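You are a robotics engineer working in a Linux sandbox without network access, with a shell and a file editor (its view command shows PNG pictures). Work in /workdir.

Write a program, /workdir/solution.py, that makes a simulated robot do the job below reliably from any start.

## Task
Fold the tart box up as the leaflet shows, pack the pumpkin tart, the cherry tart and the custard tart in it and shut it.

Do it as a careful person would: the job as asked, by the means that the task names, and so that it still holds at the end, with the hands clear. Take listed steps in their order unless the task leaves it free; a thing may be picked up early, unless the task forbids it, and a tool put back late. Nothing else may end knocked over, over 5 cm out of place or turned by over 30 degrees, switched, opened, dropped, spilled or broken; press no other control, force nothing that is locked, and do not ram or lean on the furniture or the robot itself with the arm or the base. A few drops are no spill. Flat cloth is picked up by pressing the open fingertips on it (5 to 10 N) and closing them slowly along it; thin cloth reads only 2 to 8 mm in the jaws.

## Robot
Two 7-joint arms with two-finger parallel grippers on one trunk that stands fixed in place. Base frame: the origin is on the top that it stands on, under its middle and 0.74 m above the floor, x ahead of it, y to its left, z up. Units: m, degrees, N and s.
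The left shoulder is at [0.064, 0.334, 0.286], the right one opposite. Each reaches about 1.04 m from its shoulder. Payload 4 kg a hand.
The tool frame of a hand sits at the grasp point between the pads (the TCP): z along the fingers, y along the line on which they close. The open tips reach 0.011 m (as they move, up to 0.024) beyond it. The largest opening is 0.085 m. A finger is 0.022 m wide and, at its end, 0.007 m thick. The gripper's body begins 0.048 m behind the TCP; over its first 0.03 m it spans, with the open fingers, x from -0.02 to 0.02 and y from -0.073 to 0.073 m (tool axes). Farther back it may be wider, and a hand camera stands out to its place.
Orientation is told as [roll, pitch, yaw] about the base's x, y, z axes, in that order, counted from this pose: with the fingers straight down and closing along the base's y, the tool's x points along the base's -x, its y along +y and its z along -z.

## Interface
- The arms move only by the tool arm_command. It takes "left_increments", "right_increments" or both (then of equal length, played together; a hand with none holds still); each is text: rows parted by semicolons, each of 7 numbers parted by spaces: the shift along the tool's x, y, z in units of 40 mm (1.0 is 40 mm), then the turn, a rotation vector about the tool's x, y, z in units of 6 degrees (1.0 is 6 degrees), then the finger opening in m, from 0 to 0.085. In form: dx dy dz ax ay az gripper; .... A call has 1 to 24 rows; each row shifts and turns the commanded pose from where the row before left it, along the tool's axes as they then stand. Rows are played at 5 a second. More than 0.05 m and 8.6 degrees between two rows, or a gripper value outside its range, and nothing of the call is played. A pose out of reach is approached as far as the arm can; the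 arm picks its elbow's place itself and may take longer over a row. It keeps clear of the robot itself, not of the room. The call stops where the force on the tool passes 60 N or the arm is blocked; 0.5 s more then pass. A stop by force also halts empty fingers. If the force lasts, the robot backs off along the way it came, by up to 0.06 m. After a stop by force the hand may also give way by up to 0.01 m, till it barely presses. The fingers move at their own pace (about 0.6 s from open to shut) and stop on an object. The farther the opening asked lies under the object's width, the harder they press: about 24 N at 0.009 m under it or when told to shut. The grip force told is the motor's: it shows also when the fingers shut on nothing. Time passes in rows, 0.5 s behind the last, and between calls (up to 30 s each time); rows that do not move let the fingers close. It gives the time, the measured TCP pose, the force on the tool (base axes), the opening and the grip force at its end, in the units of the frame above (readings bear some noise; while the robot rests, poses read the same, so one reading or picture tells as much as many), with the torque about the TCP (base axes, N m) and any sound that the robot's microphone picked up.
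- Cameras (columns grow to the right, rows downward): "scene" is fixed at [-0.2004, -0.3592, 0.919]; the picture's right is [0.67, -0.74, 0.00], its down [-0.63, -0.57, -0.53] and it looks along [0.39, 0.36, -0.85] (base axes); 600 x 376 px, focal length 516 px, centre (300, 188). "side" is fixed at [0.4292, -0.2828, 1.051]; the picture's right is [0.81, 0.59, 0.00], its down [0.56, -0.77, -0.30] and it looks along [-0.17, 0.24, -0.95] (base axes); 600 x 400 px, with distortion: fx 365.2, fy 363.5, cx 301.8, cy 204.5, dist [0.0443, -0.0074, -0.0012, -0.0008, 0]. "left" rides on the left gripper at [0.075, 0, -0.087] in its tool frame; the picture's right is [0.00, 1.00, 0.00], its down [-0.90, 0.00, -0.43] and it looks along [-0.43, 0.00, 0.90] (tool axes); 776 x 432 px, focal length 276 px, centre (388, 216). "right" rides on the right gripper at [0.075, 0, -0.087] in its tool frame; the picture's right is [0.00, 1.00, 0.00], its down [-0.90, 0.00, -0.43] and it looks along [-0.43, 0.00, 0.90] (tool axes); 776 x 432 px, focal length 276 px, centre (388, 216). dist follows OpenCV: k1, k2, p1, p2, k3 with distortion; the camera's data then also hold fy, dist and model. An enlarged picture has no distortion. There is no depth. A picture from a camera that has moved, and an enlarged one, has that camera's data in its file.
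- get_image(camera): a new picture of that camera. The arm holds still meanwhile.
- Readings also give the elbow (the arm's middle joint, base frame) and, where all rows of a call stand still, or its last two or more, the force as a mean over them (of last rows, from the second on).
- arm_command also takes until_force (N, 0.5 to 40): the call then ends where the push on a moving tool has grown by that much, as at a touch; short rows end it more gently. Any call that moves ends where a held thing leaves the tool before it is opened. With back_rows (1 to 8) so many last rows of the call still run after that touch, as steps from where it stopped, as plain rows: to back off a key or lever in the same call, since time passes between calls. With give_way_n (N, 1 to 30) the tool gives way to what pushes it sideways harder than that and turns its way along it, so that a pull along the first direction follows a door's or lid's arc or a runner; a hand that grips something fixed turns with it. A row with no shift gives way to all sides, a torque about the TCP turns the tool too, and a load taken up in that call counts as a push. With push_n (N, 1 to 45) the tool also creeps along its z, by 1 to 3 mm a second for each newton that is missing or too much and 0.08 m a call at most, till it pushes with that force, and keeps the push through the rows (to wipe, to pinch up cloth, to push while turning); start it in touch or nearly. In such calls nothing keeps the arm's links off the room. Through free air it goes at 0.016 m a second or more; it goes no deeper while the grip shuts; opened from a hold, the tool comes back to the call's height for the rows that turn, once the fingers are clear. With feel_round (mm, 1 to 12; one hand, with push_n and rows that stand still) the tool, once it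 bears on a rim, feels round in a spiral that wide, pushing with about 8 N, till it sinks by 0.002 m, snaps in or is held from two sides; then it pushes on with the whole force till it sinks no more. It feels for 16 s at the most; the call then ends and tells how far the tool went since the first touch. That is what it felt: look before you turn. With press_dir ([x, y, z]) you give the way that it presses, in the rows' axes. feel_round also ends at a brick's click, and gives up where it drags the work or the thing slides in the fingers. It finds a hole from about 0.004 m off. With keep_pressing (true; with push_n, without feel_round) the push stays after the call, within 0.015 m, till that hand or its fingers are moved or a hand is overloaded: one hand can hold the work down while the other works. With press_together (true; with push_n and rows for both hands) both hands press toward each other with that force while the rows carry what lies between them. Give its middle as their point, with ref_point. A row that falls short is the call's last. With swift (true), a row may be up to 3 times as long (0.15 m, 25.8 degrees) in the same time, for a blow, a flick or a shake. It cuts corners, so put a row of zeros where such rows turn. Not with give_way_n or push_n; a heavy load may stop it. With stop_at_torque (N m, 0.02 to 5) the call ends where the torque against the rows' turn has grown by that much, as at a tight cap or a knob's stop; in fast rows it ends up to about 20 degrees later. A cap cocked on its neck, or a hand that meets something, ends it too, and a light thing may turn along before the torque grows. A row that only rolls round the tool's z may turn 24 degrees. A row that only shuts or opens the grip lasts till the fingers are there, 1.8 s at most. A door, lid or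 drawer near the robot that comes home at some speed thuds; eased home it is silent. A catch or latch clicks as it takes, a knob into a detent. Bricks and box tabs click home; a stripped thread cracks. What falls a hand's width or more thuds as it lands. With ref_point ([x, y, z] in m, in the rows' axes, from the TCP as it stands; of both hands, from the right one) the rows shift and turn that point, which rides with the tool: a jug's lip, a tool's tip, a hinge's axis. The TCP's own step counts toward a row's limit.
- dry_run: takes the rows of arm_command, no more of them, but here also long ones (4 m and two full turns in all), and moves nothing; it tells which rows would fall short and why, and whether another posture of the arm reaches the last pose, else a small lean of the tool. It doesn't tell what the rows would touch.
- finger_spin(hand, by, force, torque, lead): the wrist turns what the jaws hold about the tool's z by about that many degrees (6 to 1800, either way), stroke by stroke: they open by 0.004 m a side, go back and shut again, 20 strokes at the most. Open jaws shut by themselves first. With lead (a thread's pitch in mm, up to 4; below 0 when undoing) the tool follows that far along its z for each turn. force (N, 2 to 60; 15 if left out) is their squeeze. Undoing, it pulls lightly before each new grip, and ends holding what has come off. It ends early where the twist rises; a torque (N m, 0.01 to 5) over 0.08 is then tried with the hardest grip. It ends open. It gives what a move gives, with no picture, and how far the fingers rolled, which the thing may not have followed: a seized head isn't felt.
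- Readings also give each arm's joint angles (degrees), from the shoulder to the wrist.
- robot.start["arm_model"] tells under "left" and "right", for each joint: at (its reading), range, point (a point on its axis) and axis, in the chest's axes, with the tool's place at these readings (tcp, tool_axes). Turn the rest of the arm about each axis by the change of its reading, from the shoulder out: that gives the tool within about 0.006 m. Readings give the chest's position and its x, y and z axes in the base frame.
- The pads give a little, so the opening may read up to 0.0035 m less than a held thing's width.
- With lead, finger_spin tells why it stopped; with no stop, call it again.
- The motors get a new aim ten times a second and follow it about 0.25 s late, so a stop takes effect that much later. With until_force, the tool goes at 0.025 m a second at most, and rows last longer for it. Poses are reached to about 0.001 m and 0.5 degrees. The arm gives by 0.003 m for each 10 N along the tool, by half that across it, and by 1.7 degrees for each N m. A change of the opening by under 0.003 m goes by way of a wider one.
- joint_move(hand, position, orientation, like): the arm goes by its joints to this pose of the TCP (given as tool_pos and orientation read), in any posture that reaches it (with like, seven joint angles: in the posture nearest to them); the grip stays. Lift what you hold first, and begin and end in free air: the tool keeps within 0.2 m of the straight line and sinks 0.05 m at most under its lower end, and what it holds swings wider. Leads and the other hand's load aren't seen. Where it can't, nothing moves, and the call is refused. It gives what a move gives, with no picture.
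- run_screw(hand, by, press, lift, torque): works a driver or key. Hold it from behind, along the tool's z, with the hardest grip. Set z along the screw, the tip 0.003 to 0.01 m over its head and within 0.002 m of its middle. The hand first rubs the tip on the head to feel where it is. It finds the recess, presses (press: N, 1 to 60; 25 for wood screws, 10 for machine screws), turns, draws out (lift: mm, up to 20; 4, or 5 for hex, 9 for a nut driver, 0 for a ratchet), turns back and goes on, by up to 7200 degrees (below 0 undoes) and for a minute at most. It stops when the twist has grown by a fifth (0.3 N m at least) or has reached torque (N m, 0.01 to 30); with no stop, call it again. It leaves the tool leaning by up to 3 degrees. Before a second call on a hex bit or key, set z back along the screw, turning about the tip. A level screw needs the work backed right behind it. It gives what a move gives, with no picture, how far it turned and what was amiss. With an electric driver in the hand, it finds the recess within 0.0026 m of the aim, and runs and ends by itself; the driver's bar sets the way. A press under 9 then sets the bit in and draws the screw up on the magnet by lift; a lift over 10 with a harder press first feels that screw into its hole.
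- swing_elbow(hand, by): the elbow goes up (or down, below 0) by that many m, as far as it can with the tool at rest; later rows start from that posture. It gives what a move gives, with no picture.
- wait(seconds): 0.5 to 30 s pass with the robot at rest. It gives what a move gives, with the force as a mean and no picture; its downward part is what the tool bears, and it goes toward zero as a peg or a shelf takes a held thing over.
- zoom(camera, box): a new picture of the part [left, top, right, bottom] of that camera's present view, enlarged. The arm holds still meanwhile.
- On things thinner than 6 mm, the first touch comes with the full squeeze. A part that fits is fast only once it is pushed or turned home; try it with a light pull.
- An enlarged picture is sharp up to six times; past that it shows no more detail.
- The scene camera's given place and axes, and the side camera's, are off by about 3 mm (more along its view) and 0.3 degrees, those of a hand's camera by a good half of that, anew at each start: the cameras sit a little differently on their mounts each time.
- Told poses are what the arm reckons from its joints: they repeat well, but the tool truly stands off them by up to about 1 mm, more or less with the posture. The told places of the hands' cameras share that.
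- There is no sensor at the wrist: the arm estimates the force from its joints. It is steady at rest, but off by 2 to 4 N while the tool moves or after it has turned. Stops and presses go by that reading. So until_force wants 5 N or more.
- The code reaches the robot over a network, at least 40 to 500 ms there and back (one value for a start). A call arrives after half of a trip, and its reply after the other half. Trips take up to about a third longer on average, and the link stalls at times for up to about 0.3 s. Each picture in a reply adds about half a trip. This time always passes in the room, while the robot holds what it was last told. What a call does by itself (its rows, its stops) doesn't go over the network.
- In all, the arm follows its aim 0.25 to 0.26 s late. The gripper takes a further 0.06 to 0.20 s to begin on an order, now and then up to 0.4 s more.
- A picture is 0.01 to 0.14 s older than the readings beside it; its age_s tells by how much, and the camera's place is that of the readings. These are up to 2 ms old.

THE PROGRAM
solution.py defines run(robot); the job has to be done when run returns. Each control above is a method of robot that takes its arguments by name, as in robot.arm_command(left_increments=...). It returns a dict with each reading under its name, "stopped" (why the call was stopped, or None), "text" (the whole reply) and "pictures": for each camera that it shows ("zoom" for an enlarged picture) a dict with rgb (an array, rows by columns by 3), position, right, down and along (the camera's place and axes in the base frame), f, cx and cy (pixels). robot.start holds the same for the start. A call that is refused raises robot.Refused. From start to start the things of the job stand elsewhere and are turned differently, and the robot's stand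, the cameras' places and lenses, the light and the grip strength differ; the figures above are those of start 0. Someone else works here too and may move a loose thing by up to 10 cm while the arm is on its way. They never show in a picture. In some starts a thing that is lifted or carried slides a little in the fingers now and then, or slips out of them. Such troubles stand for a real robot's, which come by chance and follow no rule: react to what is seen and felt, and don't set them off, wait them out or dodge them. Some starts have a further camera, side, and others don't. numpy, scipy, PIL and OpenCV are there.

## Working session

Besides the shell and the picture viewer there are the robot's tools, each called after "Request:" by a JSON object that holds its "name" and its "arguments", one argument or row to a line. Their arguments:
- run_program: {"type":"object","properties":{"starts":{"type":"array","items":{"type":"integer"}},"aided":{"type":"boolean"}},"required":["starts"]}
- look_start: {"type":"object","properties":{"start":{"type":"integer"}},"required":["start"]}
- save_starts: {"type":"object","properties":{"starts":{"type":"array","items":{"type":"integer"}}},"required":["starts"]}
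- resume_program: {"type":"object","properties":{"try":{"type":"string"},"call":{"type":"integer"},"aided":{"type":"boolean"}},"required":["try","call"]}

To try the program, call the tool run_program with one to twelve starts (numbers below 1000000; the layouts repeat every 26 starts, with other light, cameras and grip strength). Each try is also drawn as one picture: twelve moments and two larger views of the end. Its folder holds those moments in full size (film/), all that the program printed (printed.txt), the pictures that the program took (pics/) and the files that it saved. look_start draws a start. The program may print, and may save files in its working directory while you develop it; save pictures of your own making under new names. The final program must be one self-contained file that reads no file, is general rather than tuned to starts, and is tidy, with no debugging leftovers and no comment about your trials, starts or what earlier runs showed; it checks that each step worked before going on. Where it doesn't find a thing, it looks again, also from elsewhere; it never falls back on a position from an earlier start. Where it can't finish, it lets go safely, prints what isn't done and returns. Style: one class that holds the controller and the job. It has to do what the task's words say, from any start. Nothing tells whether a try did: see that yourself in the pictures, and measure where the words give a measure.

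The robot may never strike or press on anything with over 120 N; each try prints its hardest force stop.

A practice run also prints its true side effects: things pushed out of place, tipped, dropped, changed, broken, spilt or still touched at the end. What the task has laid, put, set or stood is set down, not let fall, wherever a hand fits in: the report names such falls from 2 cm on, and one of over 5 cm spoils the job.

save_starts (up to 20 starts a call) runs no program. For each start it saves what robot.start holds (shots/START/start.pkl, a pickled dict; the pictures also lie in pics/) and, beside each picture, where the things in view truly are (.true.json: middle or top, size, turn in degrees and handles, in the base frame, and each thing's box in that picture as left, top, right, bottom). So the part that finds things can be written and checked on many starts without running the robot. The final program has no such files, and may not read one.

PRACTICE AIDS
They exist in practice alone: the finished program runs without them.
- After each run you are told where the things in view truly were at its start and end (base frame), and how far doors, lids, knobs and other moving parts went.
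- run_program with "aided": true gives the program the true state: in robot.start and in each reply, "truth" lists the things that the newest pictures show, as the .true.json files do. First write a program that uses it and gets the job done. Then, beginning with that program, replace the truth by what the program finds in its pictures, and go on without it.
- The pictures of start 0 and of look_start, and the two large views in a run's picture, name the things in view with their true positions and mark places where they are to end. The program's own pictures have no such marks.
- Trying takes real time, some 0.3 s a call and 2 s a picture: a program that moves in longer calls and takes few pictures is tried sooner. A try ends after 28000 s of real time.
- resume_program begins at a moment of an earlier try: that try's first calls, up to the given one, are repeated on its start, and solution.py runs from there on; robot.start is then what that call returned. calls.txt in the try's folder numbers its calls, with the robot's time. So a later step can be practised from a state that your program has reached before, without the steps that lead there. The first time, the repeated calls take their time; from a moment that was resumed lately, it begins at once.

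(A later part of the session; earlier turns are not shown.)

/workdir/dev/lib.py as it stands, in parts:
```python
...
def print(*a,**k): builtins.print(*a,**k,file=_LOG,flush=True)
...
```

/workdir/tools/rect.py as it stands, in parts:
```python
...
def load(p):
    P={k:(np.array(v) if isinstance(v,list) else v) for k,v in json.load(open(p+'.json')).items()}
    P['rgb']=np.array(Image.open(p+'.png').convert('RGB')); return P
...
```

Request:
{"name": "run_program", "arguments": {
  "starts": [0,1,4,5,7,8,19,22,25],
  "aided": true
}}

```text
start 0: the program ran to its end; ended at 40 s after 11 calls; force stops 0; side effects: none; picture: runs/045_start0/film.png
truly, at the start (base frame, m): tart box middle [0.212, 0.1, 0.002], turned 54.0 degrees; pumpkin tart middle [0.342, -0.288, 0.019], turned 44.0 degrees; tart box inside top [0.21, 0.101, 0.003], turned 54.0 degrees; cherry tart middle [0.283, -0.226, 0.019], turned 44.0 degrees; custard tart middle [0.223, -0.164, 0.019], turned 44.0 degrees; tart box inner wall middle [0.329, 0.016, 0.002], turned to 0.0 degrees (shut 90.0, open 0.0); tart box wall top middle [0.31, 0.03, 0.002], turned to -0.0 degrees (shut 90.0, open 0.0); tart box front wall middle [0.291, 0.044, 0.002], turned to -0.0 degrees (shut 90.0, open 0.0); tart board middle [0.283, -0.226, 0.005], turned 44.0 degrees; tart box right front ear middle [0.353, 0.128, 0.002], turned to -0.0 degrees (shut 90.0, open 0.0); tart box left front ear middle [0.231, -0.042, 0.002], turned to -0.0 degrees (shut 90.0, open 0.0); tart box right side middle [0.273, 0.185, 0.002], turned to 0.0 degrees (shut 90.0, open 0.0); tart box left side middle [0.151, 0.015, 0.002], turned to 0.0 degrees (shut 90.0, open 0.0); tart box back wall middle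 [0.133, 0.157, 0.002], turned to -0.0 degrees (shut 90.0, open 0.0); tart box right back ear middle [0.194, 0.241, 0.002], turned to 0.0 degrees (shut 90.0, open 0.0); tart box left back ear middle [0.072, 0.072, 0.002], turned to 0.0 degrees (shut 90.0, open 0.0)
truly, at the end (base frame, m): tart box middle [0.212, 0.1, 0.002], turned 54.0 degrees; pumpkin tart middle [0.342, -0.288, 0.019], turned 44.0 degrees; tart box inside top [0.21, 0.101, 0.003], turned 54.0 degrees; cherry tart middle [0.283, -0.226, 0.019], turned 44.0 degrees; custard tart middle [0.223, -0.164, 0.019], turned 44.0 degrees; tart box right front ear middle [0.353, 0.128, 0.002], turned to -0.0 degrees (shut 90.0, open 0.0); tart box right side middle [0.273, 0.185, 0.002], turned to 0.0 degrees (shut 90.0, open 0.0); tart board middle [0.283, -0.226, 0.005], turned 44.0 degrees; tart box front wall middle [0.291, 0.044, 0.002], turned to -0.0 degrees (shut 90.0, open 0.0); tart box wall top middle [0.31, 0.03, 0.002], turned to -0.0 degrees (shut 90.0, open 0.0); tart box inner wall middle [0.329, 0.016, 0.002], turned to 0.0 degrees (shut 90.0, open 0.0); tart box left front ear middle [0.231, -0.042, 0.002], turned to -0.0 degrees (shut 90.0, open 0.0); tart box right back ear middle [0.194, 0.241, 0.002], turned to 0.0 degrees (shut 90.0, open 0.0); tart box back wall middle [0.133, 0.157, 0.002], turned to -0.0 degrees (shut 90.0, open 0.0); tart box left side middle [0.151, 0.015, 0.002], turned to 0.0 degrees (shut 90.0, open 0.0); tart box right lid wing middle [0.111, 0.289, 0.002], turned to 0.0 degrees (shut 90.0, open 0.0)
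truly, parts that move: tart box inner wall turns from 90 (shut) to 0 (open) degrees: 0 at the start, 0 to 0 on the way, 0 at the end; tart box wall top turns from 90 (shut) to 0 (open) degrees: -0 at the start, -0 to -0 on the way, -0 at the end; tart box front wall turns from 90 (shut) to 0 (open) degrees: -0 at the start, -0 to -0 on the way, -0 at the end; tart box right front ear turns from 90 (shut) to 0 (open) degrees: -0 at the start, -0 to -0 on the way, -0 at the end; tart box left front ear turns from 90 (shut) to 0 (open) degrees: -0 at the start, -0 to -0 on the way, -0 at the end; tart box right side turns from 90 (shut) to 0 (open) degrees: 0 at the start, 0 to 0 on the way, 0 at the end; tart box left side turns from 90 (shut) to 0 (open) degrees: 0 at the start, 0 to 0 on the way, 0 at the end; tart box back wall turns from 90 (shut) to 0 (open) degrees: -0 at the start, -0 to -0 on the way, -0 at the end

start 1: the program ran to its end; ended at 23 s after 11 calls; force stops 0; side effects: none; picture: runs/045_start1/film.png
truly, at the start (base frame, m): tart box middle [0.124, 0.177, 0.002], turned -169.0 degrees; pumpkin tart middle [0.252, 0.385, 0.019], turned -4.0 degrees; tart box inside top [0.125, 0.176, 0.003], turned -169.0 degrees; cherry tart middle [0.258, 0.471, 0.019], turned -4.0 degrees; custard tart middle [0.265, 0.556, 0.019], turned -4.0 degrees; tart box leaflet middle [0.57, 0.052, 0.133], turned -103.0 degrees; tart box left back ear middle [0.245, 0.102, 0.002], turned to 0.0 degrees (shut 90.0, open 0.0); tart box left lid wing middle [0.253, 0.006, 0.002], turned to 0.0 degrees (shut 90.0, open 0.0); tart board middle [0.258, 0.471, 0.005], turned -4.0 degrees; tart box left side middle [0.227, 0.197, 0.002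], turned to 0.0 degrees (shut 90.0, open 0.0); tart box lid middle [0.159, -0.009, 0.002], turned to 0.0 degrees (shut 90.0, open 0.0); tart box back wall middle [0.142, 0.082, 0.002], turned to -0.0 degrees (shut 90.0, open 0.0); tart box lid flap middle [0.175, -0.095, 0.002], turned to 0.0 degrees (shut 90.0, open 0.0); tart box left front ear middle [0.209, 0.294, 0.002], turned to -0.0 degrees (shut 90.0, open 0.0); tart box right lid wing middle [0.066, -0.029, 0.002], turned to 0.0 degrees (shut 90.0, open 0.0)
truly, at the end (base frame, m): tart box middle [0.124, 0.177, 0.002], turned -169.0 degrees; pumpkin tart middle [0.252, 0.385, 0.019], turned -4.0 degrees; tart box inside top [0.125, 0.176, 0.003], turned -169.0 degrees; cherry tart middle [0.258, 0.471, 0.019], turned -4.0 degrees; custard tart middle [0.265, 0.556, 0.019], turned -4.0 degrees; tart box leaflet middle [0.57, 0.052, 0.133], turned -103.0 degrees; tart box left back ear middle [0.245, 0.102, 0.002], turned to 0.0 degrees (shut 90.0, open 0.0); tart box left side middle [0.227, 0.197, 0.002], turned to 0.0 degrees (shut 90.0, open 0.0); tart box left lid wing middle [0.253, 0.006, 0.002], turned to 0.0 degrees (shut 90.0, open 0.0); tart box lid flap middle [0.175, -0.095, 0.002], turned to 0.0 degrees (shut 90.0, open 0.0); tart box left front ear middle [0.209, 0.294, 0.002], turned to -0.0 degrees (shut 90.0, open 0.0); tart box back wall middle [0.142, 0.082, 0.002], turned to -0.0 degrees (shut 90.0, open 0.0); tart box lid middle [0.159, -0.009, 0.002], turned to 0.0 degrees (shut 90.0, open 0.0); tart box front wall middle [0.106, 0.273, 0.002], turned to -0.0 degrees (shut 90.0, open 0.0); tart box wall top middle [0.102, 0.297, 0.002], turned to -0.0 degrees (shut 90.0, open 0.0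); tart box inner wall middle [0.098, 0.32, 0.002], turned to 0.0 degrees (shut 90.0, open 0.0)
truly, parts that move: tart box left back ear turns from 90 (shut) to 0 (open) degrees: 0 at the start, 0 to 0 on the way, 0 at the end; tart box left lid wing turns from 90 (shut) to 0 (open) degrees: 0 at the start, 0 to 0 on the way, 0 at the end; tart box left side turns from 90 (shut) to 0 (open) degrees: 0 at the start, 0 to 0 on the way, 0 at the end; tart box lid turns from 90 (shut) to 0 (open) degrees: 0 at the start, 0 to 0 on the way, 0 at the end; tart box back wall turns from 90 (shut) to 0 (open) degrees: -0 at the start, -0 to -0 on the way, -0 at the end; tart box lid flap turns from 90 (shut) to 0 (open) degrees: 0 at the start, 0 to 0 on the way, 0 at the end; tart box left front ear turns from 90 (shut) to 0 (open) degrees: -0 at the start, -0 to -0 on the way, -0 at the end; tart box right lid wing turns from 90 (shut) to 0 (open) degrees: 0 at the start, 0 to 0 on the way, 0 at the end

start 4: the program ran to its end; ended at 25 s after 11 calls; force stops 0; side effects: none; picture: runs/045_start4/film.png
truly, at the start (base frame, m): tart box middle [0.184, -0.11, 0.002], turned 132.0 degrees; pumpkin tart middle [0.283, -0.552, 0.019], turned 92.0 degrees; tart box inside top [0.182, -0.111, 0.003], turned 132.0 degrees; cherry tart middle [0.197, -0.555, 0.019], turned 92.0 degrees; custard tart middle [0.111, -0.559, 0.019], turned 92.0 degrees; tart box left front ear middle [0.327, -0.121, 0.002], turned to -0.0 degrees (shut 90.0, open 0.0); tart box inner wall middle [0.291, -0.013, 0.002], turned to 0.0 degrees (shut 90.0, open 0.0); tart box wall top middle [0.273, -0.028, 0.002], turned to -0.0 degrees (shut 90.0, open 0.0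); tart board middle [0.197, -0.555, 0.005], turned 92.0 degrees; tart box front wall middle [0.256, -0.044, 0.002], turned to -0.0 degrees (shut 90.0, open 0.0); tart box left side middle [0.254, -0.187, 0.002], turned to 0.0 degrees (shut 90.0, open 0.0); tart box right front ear middle [0.187, 0.034, 0.002], turned to -0.0 degrees (shut 90.0, open 0.0); tart box right side middle [0.113, -0.032, 0.002], turned to 0.0 degrees (shut 90.0, open 0.0); tart box left back ear middle [0.182, -0.252, 0.002], turned to 0.0 degrees (shut 90.0, open 0.0); tart box back wall middle [0.111, -0.175, 0.002], turned to -0.0 degrees (shut 90.0, open 0.0)
truly, at the end (base frame, m): tart box middle [0.184, -0.11, 0.002], turned 132.0 degrees; pumpkin tart middle [0.283, -0.552, 0.019], turned 92.0 degrees; tart box inside top [0.182, -0.111, 0.003], turned 132.0 degrees; cherry tart middle [0.197, -0.555, 0.019], turned 92.0 degrees; custard tart middle [0.111, -0.559, 0.019], turned 92.0 degrees; tart box left front ear middle [0.327, -0.121, 0.002], turned to -0.0 degrees (shut 90.0, open 0.0); tart box left side middle [0.254, -0.187, 0.002], turned to 0.0 degrees (shut 90.0, open 0.0); tart box front wall middle [0.256, -0.044, 0.002], turned to -0.0 degrees (shut 90.0, open 0.0); tart box wall top middle [0.273, -0.028, 0.002], turned to -0.0 degrees (shut 90.0, open 0.0); tart box inner wall middle [0.291, -0.013, 0.002], turned to 0.0 degrees (shut 90.0, open 0.0); tart box left back ear middle [0.182, -0.252, 0.002], turned to 0.0 degrees (shut 90.0, open 0.0); tart box right front ear middle [0.187, 0.034, 0.002], turned to -0.0 degrees (shut 90.0, open 0.0); tart box back wall middle [0.111, -0.175, 0.002], turned to -0.0 degrees (shut 90.0, open 0.0); tart box right side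 middle [0.113, -0.032, 0.002], turned to 0.0 degrees (shut 90.0, open 0.0); tart box left lid wing middle [0.105, -0.309, 0.002], turned to 0.0 degrees (shut 90.0, open 0.0)
truly, parts that move: tart box left front ear turns from 90 (shut) to 0 (open) degrees: -0 at the start, -0 to -0 on the way, -0 at the end; tart box inner wall turns from 90 (shut) to 0 (open) degrees: 0 at the start, 0 to 0 on the way, 0 at the end; tart box wall top turns from 90 (shut) to 0 (open) degrees: -0 at the start, -0 to -0 on the way, -0 at the end; tart box front wall turns from 90 (shut) to 0 (open) degrees: -0 at the start, -0 to -0 on the way, -0 at the end; tart box left side turns from 90 (shut) to 0 (open) degrees: 0 at the start, 0 to 0 on the way, 0 at the end; tart box right front ear turns from 90 (shut) to 0 (open) degrees: -0 at the start, -0 to -0 on the way, -0 at the end; tart box right side turns from 90 (shut) to 0 (open) degrees: 0 at the start, 0 to 0 on the way, 0 at the end; tart box left back ear turns from 90 (shut) to 0 (open) degrees: 0 at the start, 0 to 0 on the way, 0 at the end

start 5: the program ran to its end; ended at 35 s after 11 calls; force stops 0; side effects: none; picture: runs/045_start5/film.png
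truly, at the start (base frame, m): tart box middle [0.319, 0.124, 0.002], turned 72.0 degrees; pumpkin tart middle [0.381, -0.138, 0.019], turned 75.0 degrees; tart box inside top [0.317, 0.125, 0.003], turned 72.0 degrees; cherry tart middle [0.298, -0.116, 0.019], turned 75.0 degrees; custard tart middle [0.215, -0.093, 0.019], turned 75.0 degrees; tart board middle [0.298, -0.116, 0.005], turned 75.0 degrees; tart box left front ear middle [0.38, -0.006, 0.002], turned to -0.0 degrees (shut 90.0, open 0.0); tart box right front ear middle [0.446, 0.192, 0.002], turned to -0.0 degrees (shut 90.0, open 0.0); tart box front wall middle [0.411, 0.094, 0.002], turned to -0.0 degrees (shut 90.0, open 0.0); tart box wall top middle [0.434, 0.086, 0.002], turned to -0.0 degrees (shut 90.0, open 0.0); tart box inner wall middle [0.456, 0.079, 0.002], turned to -0.0 degrees (shut 90.0, open 0.0); tart box left side middle [0.286, 0.025, 0.002], turned to 0.0 degrees (shut 90.0, open 0.0); tart box right side middle [0.352, 0.224, 0.002], turned to 0.0 degrees (shut 90.0, open 0.0); tart box right back ear middle [0.26, 0.254, 0.002], turned to 0.0 degrees (shut 90.0, open 0.0); tart box back wall middle [0.227, 0.155, 0.002], turned to -0.0 degrees (shut 90.0, open 0.0); tart box left back ear middle [0.194, 0.056, 0.002], turned to 0.0 degrees (shut 90.0, open 0.0)
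truly, at the end (base frame, m): tart box middle [0.319, 0.124, 0.002], turned 72.0 degrees; pumpkin tart middle [0.381, -0.138, 0.019], turned 75.0 degrees; tart box inside top [0.317, 0.125, 0.003], turned 72.0 degrees; cherry tart middle [0.298, -0.116, 0.019], turned 75.0 degrees; custard tart middle [0.215, -0.093, 0.019], turned 75.0 degrees; tart board middle [0.298, -0.116, 0.005], turned 75.0 degrees; tart box right side middle [0.352, 0.224, 0.002], turned to 0.0 degrees (shut 90.0, open 0.0); tart box front wall middle [0.411, 0.094, 0.002], turned to -0.0 degrees (shut 90.0, open 0.0); tart box right front ear middle [0.446, 0.192, 0.002], turned to -0.0 degrees (shut 90.0, open 0.0); tart box back wall middle [0.227, 0.155, 0.002], turned to -0.0 degrees (shut 90.0, open 0.0); tart box wall top middle [0.434, 0.086, 0.002], turned to -0.0 degrees (shut 90.0, open 0.0); tart box right back ear middle [0.26, 0.254, 0.002], turned to 0.0 degrees (shut 90.0, open 0.0); tart box inner wall middle [0.456, 0.079, 0.002], turned to -0.0 degrees (shut 90.0, open 0.0); tart box left side middle [0.286, 0.025, 0.002], turned to 0.0 degrees (shut 90.0, open 0.0); tart box left front ear middle [0.38, -0.006, 0.002], turned to -0.0 degrees (shut 90.0, open 0.0); tart box left back ear middle [0.194, 0.056, 0.002], turned to 0.0 degrees (shut 90.0, open 0.0)
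truly, parts that move: tart box left front ear turns from 90 (shut) to 0 (open) degrees: -0 at the start, -0 to -0 on the way, -0 at the end; tart box right front ear turns from 90 (shut) to 0 (open) degrees: -0 at the start, -0 to -0 on the way, -0 at the end; tart box front wall turns from 90 (shut) to 0 (open) degrees: -0 at the start, -0 to -0 on the way, -0 at the end; tart box wall top turns from 90 (shut) to 0 (open) degrees: -0 at the start, -0 to -0 on the way, -0 at the end; tart box inner wall turns from 90 (shut) to 0 (open) degrees: -0 at the start, -0 to -0 on the way, -0 at the end; tart box left side turns from 90 (shut) to 0 (open) degrees: 0 at the start, 0 to 0 on the way, 0 at the end; tart box right side turns from 90 (shut) to 0 (open) degrees: 0 at the start, 0 to 0 on the way, 0 at the end; tart box right back ear turns from 90 (shut) to 0 (open) degrees: 0 at the start, 0 to 0 on the way, 0 at the end

start 7: the program ran to its end; ended at 22 s after 11 calls; force stops 0; side effects: none; picture: runs/045_start7/film.png
truly, at the start (base frame, m): tart box middle [0.114, 0.179, 0.002], turned -132.0 degrees; pumpkin tart middle [0.299, 0.386, 0.019], turned -63.0 degrees; tart box inside top [0.116, 0.178, 0.003], turned -132.0 degrees; cherry tart middle [0.375, 0.425, 0.019], turned -63.0 degrees; custard tart middle [0.452, 0.464, 0.019], turned -63.0 degrees; tart box leaflet middle [0.461, -0.044, 0.133], turned -137.0 degrees; tart board middle [0.375, 0.425, 0.005], turned -63.0 degrees; tart box left lid wing middle [0.321, 0.123, 0.002], turned to 0.0 degrees (shut 90.0, open 0.0); tart box lid flap middle [0.321, -0.004, 0.002], turned to 0.0 degrees (shut 90.0, open 0.0); tart box lid middle [0.256, 0.054, 0.002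], turned to 0.0 degrees (shut 90.0, open 0.0); tart box left back ear middle [0.256, 0.193, 0.002], turned to 0.0 degrees (shut 90.0, open 0.0); tart box back wall middle [0.187, 0.115, 0.002], turned to -0.0 degrees (shut 90.0, open 0.0); tart box right lid wing middle [0.195, -0.019, 0.002], turned to 0.0 degrees (shut 90.0, open 0.0); tart box right back ear middle [0.117, 0.037, 0.002], turned to 0.0 degrees (shut 90.0, open 0.0); tart box left side middle [0.184, 0.258, 0.002], turned to 0.0 degrees (shut 90.0, open 0.0); tart box right side middle [0.045, 0.101, 0.002], turned to 0.0 degrees (shut 90.0, open 0.0)
truly, at the end (base frame, m): tart box middle [0.114, 0.179, 0.002], turned -132.0 degrees; pumpkin tart middle [0.299, 0.386, 0.019], turned -63.0 degrees; tart box inside top [0.116, 0.178, 0.003], turned -132.0 degrees; cherry tart middle [0.375, 0.425, 0.019], turned -63.0 degrees; custard tart middle [0.452, 0.464, 0.019], turned -63.0 degrees; tart box leaflet middle [0.461, -0.044, 0.133], turned -137.0 degrees; tart box left lid wing middle [0.321, 0.123, 0.002], turned to 0.0 degrees (shut 90.0, open 0.0); tart box left back ear middle [0.256, 0.193, 0.002], turned to 0.0 degrees (shut 90.0, open 0.0); tart box lid middle [0.256, 0.054, 0.002], turned to 0.0 degrees (shut 90.0, open 0.0); tart box lid flap middle [0.321, -0.004, 0.002], turned to 0.0 degrees (shut 90.0, open 0.0); tart box back wall middle [0.187, 0.115, 0.002], turned to -0.0 degrees (shut 90.0, open 0.0); tart box left side middle [0.184, 0.258, 0.002], turned to 0.0 degrees (shut 90.0, open 0.0); tart box right lid wing middle [0.195, -0.019, 0.002], turned to 0.0 degrees (shut 90.0, open 0.0); tart box right back ear middle [0.117, 0.037, 0.002], turned to 0.0 degrees (shut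 90.0, open 0.0); tart board middle [0.375, 0.425, 0.005], turned -63.0 degrees; tart box left front ear middle [0.11, 0.323, 0.002], turned to -0.0 degrees (shut 90.0, open 0.0)
truly, parts that move: tart box left lid wing turns from 90 (shut) to 0 (open) degrees: 0 at the start, 0 to 0 on the way, 0 at the end; tart box lid flap turns from 90 (shut) to 0 (open) degrees: 0 at the start, 0 to 0 on the way, 0 at the end; tart box lid turns from 90 (shut) to 0 (open) degrees: 0 at the start, 0 to 0 on the way, 0 at the end; tart box left back ear turns from 90 (shut) to 0 (open) degrees: 0 at the start, 0 to 0 on the way, 0 at the end; tart box back wall turns from 90 (shut) to 0 (open) degrees: -0 at the start, -0 to -0 on the way, -0 at the end; tart box right lid wing turns from 90 (shut) to 0 (open) degrees: 0 at the start, 0 to 0 on the way, 0 at the end; tart box right back ear turns from 90 (shut) to 0 (open) degrees: 0 at the start, 0 to 0 on the way, 0 at the end; tart box left side turns from 90 (shut) to 0 (open) degrees: 0 at the start, 0 to 0 on the way, 0 at the end

start 8: the program ran to its end; ended at 29 s after 11 calls; force stops 0; side effects: none; picture: runs/045_start8/film.png
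truly, at the start (base frame, m): tart box middle [0.186, -0.139, 0.002], turned 154.0 degrees; pumpkin tart middle [0.188, 0.093, 0.019], turned -3.0 degrees; tart box inside top [0.185, -0.14, 0.003], turned 154.0 degrees; cherry tart middle [0.193, 0.179, 0.019], turned -3.0 degrees; custard tart middle [0.197, 0.265, 0.019], turned -3.0 degrees; tart box leaflet middle [0.552, -0.243, 0.133], turned -80.0 degrees; tart box left front ear middle [0.323, -0.095, 0.002], turned to -0.0 degrees (shut 90.0, open 0.0); tart box left side middle [0.28, -0.184, 0.002], turned to 0.0 degrees (shut 90.0, open 0.0); tart box inner wall middle [0.248, -0.009, 0.002], turned to 0.0 degrees (shut 90.0, open 0.0); tart box wall top middle [0.238, -0.03, 0.002], turned to -0.0 degrees (shut 90.0, open 0.0); tart box front wall middle [0.228, -0.051, 0.002], turned to -0.0 degrees (shut 90.0, open 0.0); tart board middle [0.193, 0.179, 0.005], turned -3.0 degrees; tart box left back ear middle [0.238, -0.271, 0.002], turned to 0.0 degrees (shut 90.0, open 0.0)
truly, at the end (base frame, m): tart box middle [0.186, -0.139, 0.002], turned 154.0 degrees; pumpkin tart middle [0.188, 0.093, 0.019], turned -3.0 degrees; tart box inside top [0.185, -0.14, 0.003], turned 154.0 degrees; cherry tart middle [0.193, 0.179, 0.019], turned -3.0 degrees; custard tart middle [0.197, 0.265, 0.019], turned -3.0 degrees; tart box leaflet middle [0.552, -0.243, 0.133], turned -80.0 degrees; tart box left side middle [0.28, -0.184, 0.002], turned to 0.0 degrees (shut 90.0, open 0.0); tart box left front ear middle [0.323, -0.095, 0.002], turned to -0.0 degrees (shut 90.0, open 0.0); tart board middle [0.193, 0.179, 0.005], turned -3.0 degrees; tart box left back ear middle [0.238, -0.271, 0.002],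 turned to 0.0 degrees (shut 90.0, open 0.0); tart box front wall middle [0.228, -0.051, 0.002], turned to -0.0 degrees (shut 90.0, open 0.0); tart box wall top middle [0.238, -0.03, 0.002], turned to -0.0 degrees (shut 90.0, open 0.0); tart box inner wall middle [0.248, -0.009, 0.002], turned to 0.0 degrees (shut 90.0, open 0.0); tart box back wall middle [0.143, -0.227, 0.002], turned to -0.0 degrees (shut 90.0, open 0.0); tart box left lid wing middle [0.188, -0.353, 0.002], turned to 0.0 degrees (shut 90.0, open 0.0); tart box right side middle [0.091, -0.094, 0.002], turned to 0.0 degrees (shut 90.0, open 0.0)
truly, parts that move: tart box left front ear turns from 90 (shut) to 0 (open) degrees: -0 at the start, -0 to -0 on the way, -0 at the end; tart box left side turns from 90 (shut) to 0 (open) degrees: 0 at the start, 0 to 0 on the way, 0 at the end; tart box inner wall turns from 90 (shut) to 0 (open) degrees: 0 at the start, 0 to 0 on the way, 0 at the end; tart box wall top turns from 90 (shut) to 0 (open) degrees: -0 at the start, -0 to -0 on the way, -0 at the end; tart box front wall turns from 90 (shut) to 0 (open) degrees: -0 at the start, -0 to -0 on the way, -0 at the end; tart box left back ear turns from 90 (shut) to 0 (open) degrees: 0 at the start, 0 to 0 on the way, 0 at the end; tart box back wall turns from 90 (shut) to 0 (open) degrees: -0 at the start, -0 to -0 on the way, -0 at the end; tart box left lid wing turns from 90 (shut) to 0 (open) degrees: 0 at the start, 0 to 0 on the way, 0 at the end

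start 19: the program ran to its end; ended at 24 s after 11 calls; force stops 0; side effects: none; picture: runs/045_start19/film.png
truly, at the start (base frame, m): tart box middle [0.207, 0.198, 0.002], turned 148.0 degrees; pumpkin tart middle [0.465, 0.518, 0.019], turned 102.0 degrees; tart box inside top [0.206, 0.197, 0.003], turned 148.0 degrees; cherry tart middle [0.381, 0.499, 0.019], turned 102.0 degrees; custard tart middle [0.297, 0.481, 0.019], turned 102.0 degrees; tart box leaflet middle [0.416, -0.119, 0.133], turned -150.0 degrees; tart box left side middle [0.296, 0.143, 0.002], turned to 0.0 degrees (shut 90.0, open 0.0); tart box left back ear middle [0.245, 0.061, 0.002], turned to 0.0 degrees (shut 90.0, open 0.0); tart board middle [0.381, 0.499, 0.005], turned 102.0 degrees; tart box left front ear middle [0.347, 0.228, 0.002], turned to -0.0 degrees (shut 90.0, open 0.0); tart box left lid wing middle [0.187, -0.015, 0.002], turned to 0.0 degrees (shut 90.0, open 0.0); tart box back wall middle [0.156, 0.115, 0.002], turned to -0.0 degrees (shut 90.0, open 0.0); tart box front wall middle [0.258, 0.281, 0.002], turned to -0.0 degrees (shut 90.0, open 0.0); tart box wall top middle [0.27, 0.301, 0.002], turned to -0.0 degrees (shut 90.0, open 0.0); tart box lid middle [0.108, 0.037, 0.002], turned to 0.0 degrees (shut 90.0, open 0.0); tart box inner wall middle [0.282, 0.321, 0.002], turned to 0.0 degrees (shut 90.0, open 0.0)
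truly, at the end (base frame, m): tart box middle [0.207, 0.198, 0.002], turned 148.0 degrees; pumpkin tart middle [0.465, 0.518, 0.019], turned 102.0 degrees; tart box inside top [0.206, 0.197, 0.003], turned 148.0 degrees; cherry tart middle [0.381, 0.499, 0.019], turned 102.0 degrees; custard tart middle [0.297, 0.481, 0.019], turned 102.0 degrees; tart box leaflet middle [0.416, -0.119, 0.133], turned -150.0 degrees; tart box left side middle [0.296, 0.143, 0.002], turned to 0.0 degrees (shut 90.0, open 0.0); tart box left front ear middle [0.347, 0.228, 0.002], turned to -0.0 degrees (shut 90.0, open 0.0); tart box left back ear middle [0.245, 0.061, 0.002], turned to 0.0 degrees (shut 90.0, open 0.0); tart box front wall middle [0.258, 0.281, 0.002], turned to -0.0 degrees (shut 90.0, open 0.0); tart box wall top middle [0.27, 0.301, 0.002], turned to -0.0 degrees (shut 90.0, open 0.0); tart box inner wall middle [0.282, 0.321, 0.002], turned to 0.0 degrees (shut 90.0, open 0.0); tart box back wall middle [0.156, 0.115, 0.002], turned to -0.0 degrees (shut 90.0, open 0.0); tart box left lid wing middle [0.187, -0.015, 0.002], turned to 0.0 degrees (shut 90.0, open 0.0); tart box right side middle [0.117, 0.253, 0.002], turned to 0.0 degrees (shut 90.0, open 0.0); tart box right front ear middle [0.169, 0.337, 0.002], turned to -0.0 degrees (shut 90.0, open 0.0)
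truly, parts that move: tart box left side turns from 90 (shut) to 0 (open) degrees: 0 at the start, 0 to 0 on the way, 0 at the end; tart box left back ear turns from 90 (shut) to 0 (open) degrees: 0 at the start, 0 to 0 on the way, 0 at the end; tart box left front ear turns from 90 (shut) to 0 (open) degrees: -0 at the start, -0 to -0 on the way, -0 at the end; tart box left lid wing turns from 90 (shut) to 0 (open) degrees: 0 at the start, 0 to 0 on the way, 0 at the end; tart box back wall turns from 90 (shut) to 0 (open) degrees: -0 at the start, -0 to -0 on the way, -0 at the end; tart box front wall turns from 90 (shut) to 0 (open) degrees: -0 at the start, -0 to -0 on the way, -0 at the end; tart box wall top turns from 90 (shut) to 0 (open) degrees: -0 at the start, -0 to -0 on the way, -0 at the end; tart box lid turns from 90 (shut) to 0 (open) degrees: 0 at the start, 0 to 0 on the way, 0 at the end

start 22: the program ran to its end; ended at 39 s after 11 calls; force stops 0; side effects: none; picture: runs/045_start22/film.png
truly, at the start (base frame, m): tart box middle [0.172, 0.139, 0.002], turned 79.0 degrees; pumpkin tart middle [0.446, -0.188, 0.019], turned 28.0 degrees; tart box inside top [0.171, 0.139, 0.003], turned 79.0 degrees; cherry tart middle [0.406, -0.112, 0.019], turned 28.0 degrees; custard tart middle [0.365, -0.036, 0.019], turned 28.0 degrees; tart board middle [0.406, -0.112, 0.005], turned 28.0 degrees; tart box right front ear middle [0.29, 0.222, 0.002], turned to -0.0 degrees (shut 90.0, open 0.0); tart box inner wall middle [0.314, 0.11, 0.002], turned to 0.0 degrees (shut 90.0, open 0.0); tart box wall top middle [0.291, 0.115, 0.002], turned to -0.0 degrees (shut 90.0, open 0.0); tart box front wall middle [0.268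, 0.12, 0.002], turned to -0.0 degrees (shut 90.0, open 0.0); tart box right side middle [0.193, 0.241, 0.002], turned to 0.0 degrees (shut 90.0, open 0.0); tart box left front ear middle [0.249, 0.017, 0.002], turned to -0.0 degrees (shut 90.0, open 0.0)
truly, at the end (base frame, m): tart box middle [0.172, 0.139, 0.002], turned 79.0 degrees; pumpkin tart middle [0.446, -0.188, 0.019], turned 28.0 degrees; tart box inside top [0.171, 0.139, 0.003], turned 79.0 degrees; cherry tart middle [0.406, -0.112, 0.019], turned 28.0 degrees; custard tart middle [0.365, -0.036, 0.019], turned 28.0 degrees; tart box inner wall middle [0.314, 0.11, 0.002], turned to 0.0 degrees (shut 90.0, open 0.0); tart board middle [0.406, -0.112, 0.005], turned 28.0 degrees; tart box wall top middle [0.291, 0.115, 0.002], turned to -0.0 degrees (shut 90.0, open 0.0); tart box right front ear middle [0.29, 0.222, 0.002], turned to -0.0 degrees (shut 90.0, open 0.0); tart box front wall middle [0.268, 0.12, 0.002], turned to -0.0 degrees (shut 90.0, open 0.0); tart box right side middle [0.193, 0.241, 0.002], turned to 0.0 degrees (shut 90.0, open 0.0); tart box left front ear middle [0.249, 0.017, 0.002], turned to -0.0 degrees (shut 90.0, open 0.0); tart box left side middle [0.152, 0.036, 0.002], turned to 0.0 degrees (shut 90.0, open 0.0); tart box right back ear middle [0.098, 0.26, 0.002], turned to 0.0 degrees (shut 90.0, open 0.0); tart box back wall middle [0.077, 0.158, 0.002], turned to -0.0 degrees (shut 90.0, open 0.0)
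truly, parts that move: tart box right front ear turns from 90 (shut) to 0 (open) degrees: -0 at the start, -0 to -0 on the way, -0 at the end; tart box inner wall turns from 90 (shut) to 0 (open) degrees: 0 at the start, 0 to 0 on the way, 0 at the end; tart box wall top turns from 90 (shut) to 0 (open) degrees: -0 at the start, -0 to -0 on the way, -0 at the end; tart box front wall turns from 90 (shut) to 0 (open) degrees: -0 at the start, -0 to -0 on the way, -0 at the end; tart box right side turns from 90 (shut) to 0 (open) degrees: 0 at the start, 0 to 0 on the way, 0 at the end; tart box left front ear turns from 90 (shut) to 0 (open) degrees: -0 at the start, -0 to -0 on the way, -0 at the end; tart box left side turns from 90 (shut) to 0 (open) degrees: 0 at the start, 0 to 0 on the way, 0 at the end; tart box back wall turns from 90 (shut) to 0 (open) degrees: -0 at the start, -0 to -0 on the way, -0 at the end

start 25: the program ran to its end; ended at 27 s after 11 calls; force stops 0; side effects: none; picture: runs/045_start25/film.png
truly, at the start (base frame, m): tart box middle [0.209, 0.102, 0.002], turned -34.0 degrees; pumpkin tart middle [0.232, -0.26, 0.019], turned -124.0 degrees; tart box inside top [0.21, 0.103, 0.003], turned -34.0 degrees; cherry tart middle [0.303, -0.308, 0.019], turned -124.0 degrees; custard tart middle [0.374, -0.356, 0.019], turned -124.0 degrees; tart board middle [0.303, -0.308, 0.005], turned -124.0 degrees; tart box right side middle [0.296, 0.043, 0.002], turned to 0.0 degrees (shut 90.0, open 0.0); tart box right front ear middle [0.24, -0.039, 0.002], turned to -0.0 degrees (shut 90.0, open 0.0); tart box right back ear middle [0.35, 0.123, 0.002], turned to 0.0 degrees (shut 90.0, open 0.0); tart box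 front wall middle [0.154, 0.021, 0.002], turned to -0.0 degrees (shut 90.0, open 0.0); tart box right lid wing middle [0.396, 0.207, 0.002], turned to 0.0 degrees (shut 90.0, open 0.0); tart box back wall middle [0.264, 0.182, 0.002], turned to -0.0 degrees (shut 90.0, open 0.0); tart box wall top middle [0.141, 0.002, 0.002], turned to -0.0 degrees (shut 90.0, open 0.0); tart box inner wall middle [0.128, -0.018, 0.002], turned to 0.0 degrees (shut 90.0, open 0.0); tart box lid middle [0.316, 0.258, 0.002], turned to 0.0 degrees (shut 90.0, open 0.0); tart box left side middle [0.123, 0.161, 0.002], turned to 0.0 degrees (shut 90.0, open 0.0)
truly, at the end (base frame, m): tart box middle [0.209, 0.102, 0.002], turned -34.0 degrees; pumpkin tart middle [0.232, -0.26, 0.019], turned -124.0 degrees; tart box inside top [0.21, 0.103, 0.003], turned -34.0 degrees; cherry tart middle [0.303, -0.308, 0.019], turned -124.0 degrees; custard tart middle [0.374, -0.356, 0.019], turned -124.0 degrees; tart box right back ear middle [0.35, 0.123, 0.002], turned to 0.0 degrees (shut 90.0, open 0.0); tart box right lid wing middle [0.396, 0.207, 0.002], turned to 0.0 degrees (shut 90.0, open 0.0); tart box back wall middle [0.264, 0.182, 0.002], turned to -0.0 degrees (shut 90.0, open 0.0); tart box lid middle [0.316, 0.258, 0.002], turned to 0.0 degrees (shut 90.0, open 0.0); tart box right side middle [0.296, 0.043, 0.002], turned to 0.0 degrees (shut 90.0, open 0.0); tart board middle [0.303, -0.308, 0.005], turned -124.0 degrees; tart box right front ear middle [0.24, -0.039, 0.002], turned to -0.0 degrees (shut 90.0, open 0.0); tart box lid flap middle [0.365, 0.331, 0.002], turned to 0.0 degrees (shut 90.0, open 0.0); tart box left back ear middle [0.177, 0.24, 0.002], turned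 to 0.0 degrees (shut 90.0, open 0.0); tart box left lid wing middle [0.239, 0.314, 0.002], turned to 0.0 degrees (shut 90.0, open 0.0); tart box left side middle [0.123, 0.161, 0.002], turned to 0.0 degrees (shut 90.0, open 0.0)
truly, parts that move: tart box right side turns from 90 (shut) to 0 (open) degrees: 0 at the start, 0 to 0 on the way, 0 at the end; tart box right front ear turns from 90 (shut) to 0 (open) degrees: -0 at the start, -0 to -0 on the way, -0 at the end; tart box right back ear turns from 90 (shut) to 0 (open) degrees: 0 at the start, 0 to 0 on the way, 0 at the end; tart box front wall turns from 90 (shut) to 0 (open) degrees: -0 at the start, -0 to -0 on the way, -0 at the end; tart box right lid wing turns from 90 (shut) to 0 (open) degrees: 0 at the start, 0 to 0 on the way, 0 at the end; tart box back wall turns from 90 (shut) to 0 (open) degrees: -0 at the start, -0 to -0 on the way, -0 at the end; tart box wall top turns from 90 (shut) to 0 (open) degrees: -0 at the start, -0 to -0 on the way, -0 at the end; tart box inner wall turns from 90 (shut) to 0 (open) degrees: 0 at the start, 0 to 0 on the way, 0 at the end
```

```bash
cd /workdir; for r in $(ls -d runs/* | tail -9); do echo $r; cut -c1-260 $r/log.txt; done
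```

```text
runs/045_start0
left 13.9 [  34.    6.    2.   95.   12.   87. -122.] [0.099, 0.3099, 0.7041] []
right 29.0 [  28.    6.   -4.   95.   12.   87. -123.] [0.1021, -0.3141, 0.704] []
29.0 (array([  34.,    6.,    2.,   95.,   12.,   87., -122.]), [0.099, 0.3099, 0.7041]) (array([  28.,    6.,   -4.,   95.,   12.,   87., -123.]), [0.1021, -0.3141, 0.704])
33.5 (array([ 32.,  -1.,  -3., 102.,   9.,  68., -37.]), [0.0549, 0.3402, 0.706]) (array([ 26.,  -1.,  -8., 102.,   8.,  67., -37.]), [0.0529, -0.339, 0.706])
38.0 (array([ 28.,  -2.,   9., 103., -13.,  74.,  74.]), [0.0489, 0.342, 0.706]) (array([ 22.,  -2.,   3., 103., -14.,  74.,  75.]), [0.048, -0.3402, 0.7059])
real 7544.254634141922 7582.121341228485 sim 38.0
runs/045_start1
right 13.4 [  36.    6.    5.   95.   12.   87. -122.] [0.0989, -0.308, 0.704] []
left 15.8 [  32.    6.    1.   95.   12.   86. -123.] [0.099, 0.3119, 0.704] []
15.8 (array([  32.,    6.,    1.,   95.,   12.,   86., -123.]), [0.099, 0.3119, 0.704]) (array([  36.,    6.,    5.,   95.,   12.,   87., -122.]), [0.0989, -0.308, 0.704])
19.1 (array([ 31.,  -1.,  -4., 103.,   9.,  67., -37.]), [0.0531, 0.3401, 0.7058]) (array([ 35.,  -1.,   0., 102.,   9.,  68., -37.]), [0.0548, -0.34, 0.7062])
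22.5 (array([ 26.,  -2.,   8., 103., -14.,  74.,  74.]), [0.0491, 0.3408, 0.706]) (array([ 30.,  -2.,  12., 103., -14.,  75.,  74.]), [0.051, -0.3418, 0.706])
real 7498.510706663132 7528.413280725479 sim 22.5
runs/045_start19
right 13.4 [  35.    6.    4.   95.   12.   87. -122.] [0.0989, -0.3089, 0.704] []
left 16.3 [  32.    6.    1.   95.   12.   87. -123.] [0.0999, 0.311, 0.7041] []
16.3 (array([  32.,    6.,    1.,   95.,   12.,   87., -123.]), [0.0999, 0.311, 0.7041]) (array([  35.,    6.,    4.,   95.,   12.,   87., -122.]), [0.0989, -0.3089, 0.704])
19.9 (array([ 30.,  -1.,  -4., 102.,   8.,  68., -37.]), [0.054, 0.34, 0.7061]) (array([ 34.,  -1.,  -1., 103.,   8.,  67., -37.]), [0.0538, -0.3399, 0.7058])
23.5 (array([ 26.,  -2.,   8., 103., -13.,  74.,  74.]), [0.049, 0.3409, 0.706]) (array([ 29.,  -2.,  10., 103., -14.,  74.,  75.]), [0.05, -0.342, 0.7062])
real 7500.927308082581 7534.586074590683 sim 23.5
runs/045_start22
right 14.2 [  26.    6.   -6.   95.   12.   87. -124.] [0.1019, -0.3152, 0.7038] []
left 28.8 [  30.    6.   -1.   95.   12.   87. -122.] [0.1012, 0.312, 0.704] []
28.8 (array([  30.,    6.,   -1.,   95.,   12.,   87., -122.]), [0.1012, 0.312, 0.704]) (array([  26.,    6.,   -6.,   95.,   12.,   87., -124.]), [0.1019, -0.3152, 0.7038])
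33.1 (array([ 29.,  -1.,  -6., 103.,   8.,  67., -36.]), [0.0529, 0.3399, 0.7059]) (array([ 25.,  -1., -10., 102.,   8.,  67., -37.]), [0.053, -0.339, 0.7058])
37.4 (array([ 25.,  -2.,   6., 103., -14.,  75.,  74.]), [0.0502, 0.3401, 0.7059]) (array([ 21.,  -2.,   2., 103., -14.,  75.,  75.]), [0.0489, -0.3399, 0.7059])
real 7523.3827974796295 7563.405392408371 sim 37.4
runs/045_start25
left 13.5 [  36.    6.    6.   95.   12.   87. -122.] [0.0992, 0.3081, 0.704] ['head pan, tilt: [-12.0, 66.4]']
right 20.5 [  30.    6.   -2.   95.   12.   87. -123.] [0.1, -0.3129, 0.704] ['head pan, tilt: [-12.0, 66.4]']
20.5 (array([  36.,    6.,    6.,   95.,   12.,   87., -122.]), [0.0992, 0.3081, 0.704]) (array([  30.,    6.,   -2.,   95.,   12.,   87., -123.]), [0.1, -0.3129, 0.704])
#5  head pan, tilt: [-12.0, 66.4] | l z=345.1 err=[0.  0.4 0.1] 0.3d F=[6.0, -3.2, 0.2] w=85.1 | r z=344.6 err=[-0.1 -0.1 -0.4] 0.2d F=[2.2, -1.8, 2.1] w=85.1
23.7 (array([ 35.,  -1.,   0., 103.,   9.,  68., -37.]), [0.055, 0.34, 0.7061]) (array([ 28.,  -1.,  -6., 103.,   9.,  67., -37.]), [0.0539, -0.34, 0.706])
#8  head pan, tilt: [-12.0, 66.4] | l z=344.8 err=[ 0.  -0.1 -0.2] 0.2d F=[4.5, -3.6, -0.3] w=85.1 | r z=344.7 err=[ 0.1 -0.3 -0.3] 0.2d F=[1.7, -1.4, 1.8] w=85.1
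26.8 (array([ 31.,  -2.,  12., 103., -13.,  74.,  74.]), [0.0499, 0.3421, 0.706]) (array([ 24.,  -2.,   6., 103., -14.,  75.,  75.]), [0.051, -0.34, 0.7061])
real 7498.539524793625 7531.977403879166 sim 26.8
runs/045_start4
left 13.5 [  33.    6.    2.   95.   12.   86. -123.] [0.0988, 0.311, 0.7039] []
right 18.1 [  29.    6.   -3.   95.   12.   87. -123.] [0.1008, -0.314, 0.7039] []
18.1 (array([  33.,    6.,    2.,   95.,   12.,   86., -123.]), [0.0988, 0.311, 0.7039]) (array([  29.,    6.,   -3.,   95.,   12.,   87., -123.]), [0.1008, -0.314, 0.7039])
21.3 (array([ 32.,  -1.,  -3., 102.,   9.,  68., -37.]), [0.0539, 0.34, 0.706]) (array([ 27.,  -1.,  -8., 102.,   9.,  68., -37.]), [0.0548, -0.3392, 0.7068])
24.5 (array([ 27.,  -2.,   8., 103., -14.,  75.,  75.]), [0.0511, 0.3399, 0.7061]) (array([ 22.,  -2.,   4., 103., -14.,  75.,  75.]), [0.05, -0.3401, 0.7062])
real 7524.169323921204 7552.174018859863 sim 24.5
runs/045_start5
left 14.0 [  28.    6.   -4.   95.   12.   87. -123.] [0.1019, 0.3141, 0.704] []
right 28.1 [  28.    6.   -4.   95.   12.   87. -123.] [0.1029, -0.3128, 0.704] []
28.1 (array([  28.,    6.,   -4.,   95.,   12.,   87., -123.]), [0.1019, 0.3141, 0.704]) (array([  28.,    6.,   -4.,   95.,   12.,   87., -123.]), [0.1029, -0.3128, 0.704])
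31.2 (array([ 26.,  -1.,  -8., 102.,   9.,  67., -37.]), [0.054, 0.3391, 0.706]) (array([ 26.,  -1.,  -8., 102.,   9.,  67., -37.]), [0.0529, -0.3399, 0.706])
34.5 (array([ 22.,  -2.,   3., 103., -14.,  75.,  75.]), [0.05, 0.3399, 0.7061]) (array([ 22.,  -2.,   4., 103., -14.,  75.,  75.]), [0.0491, -0.3402, 0.7061])
real 7500.002980709076 7539.25395154953 sim 34.5
runs/045_start7
right 13.4 [  35.    6.    4.   95.   12.   87. -123.] [0.099, -0.3099, 0.7041] []
left 15.8 [  33.    6.    2.   95.   12.   87. -123.] [0.0989, 0.3111, 0.704] []
15.8 (array([  33.,    6.,    2.,   95.,   12.,   87., -123.]), [0.0989, 0.3111, 0.704]) (array([  35.,    6.,    4.,   95.,   12.,   87., -123.]), [0.099, -0.3099, 0.7041])
19.0 (array([ 32.,  -1.,  -3., 102.,   9.,  67., -37.]), [0.0549, 0.34, 0.7061]) (array([ 33.,  -1.,  -2., 103.,   9.,  67., -37.]), [0.054, -0.3398, 0.7059])
22.1 (array([ 27.,  -2.,   8., 103., -14.,  74.,  75.]), [0.05, 0.3411, 0.7061]) (array([ 29.,  -2.,  10., 103., -14.,  75.,  75.]), [0.0499, -0.3423, 0.706])
real 7520.969133615494 7546.523103237152 sim 22.1
runs/045_start8
right 14.1 [  36.    6.    5.   95.   12.   87. -122.] [0.0989, -0.3088, 0.7039] []
left 22.2 [  31.    6.   -0.   95.   12.   87. -123.] [0.1009, 0.3108, 0.7041] []
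22.2 (array([  31.,    6.,   -0.,   95.,   12.,   87., -123.]), [0.1009, 0.3108, 0.7041]) (array([  36.,    6.,    5.,   95.,   12.,   87., -122.]), [0.0989, -0.3088, 0.7039])
25.4 (array([ 30.,  -1.,  -5., 102.,   9.,  67., -37.]), [0.054, 0.339, 0.7061]) (array([ 34.,  -1.,  -0., 103.,   9.,  67., -37.]), [0.0539, -0.3399, 0.706])
28.7 (array([ 25.,  -2.,   6., 103., -14.,  74.,  74.]), [0.0501, 0.341, 0.7059]) (array([ 30.,  -2.,  11., 104., -13.,  74.,  74.]), [0.05, -0.342, 0.706])
real 7520.813722848892 7551.912114143372 sim 28.7
```

```bash
cd /workdir; python3 - <<'E'
import pickle,numpy as np
from PIL import Image
rows=[]
for s in (5,7):
    v=pickle.load(open(f'runs/045_start{s}/survey.pkl','rb'))['views']
    print(v[0].keys())
    for k in (0,1): rows.append(np.hstack([v[i+k]['rgb'] for i in (0,2,4)]))
im=Image.fromarray(np.vstack(rows)); im.resize((im.width*4//5,im.height*4//5)).save('pics/m.png')
E
```

```text
dict_keys(['position', 'right', 'down', 'along', 'f', 'cx', 'cy', 'age_s', 'rgb', 'cam', 'r'])
dict_keys(['position', 'right', 'down', 'along', 'f', 'cx', 'cy', 'age_s', 'rgb', 'cam', 'r'])
```

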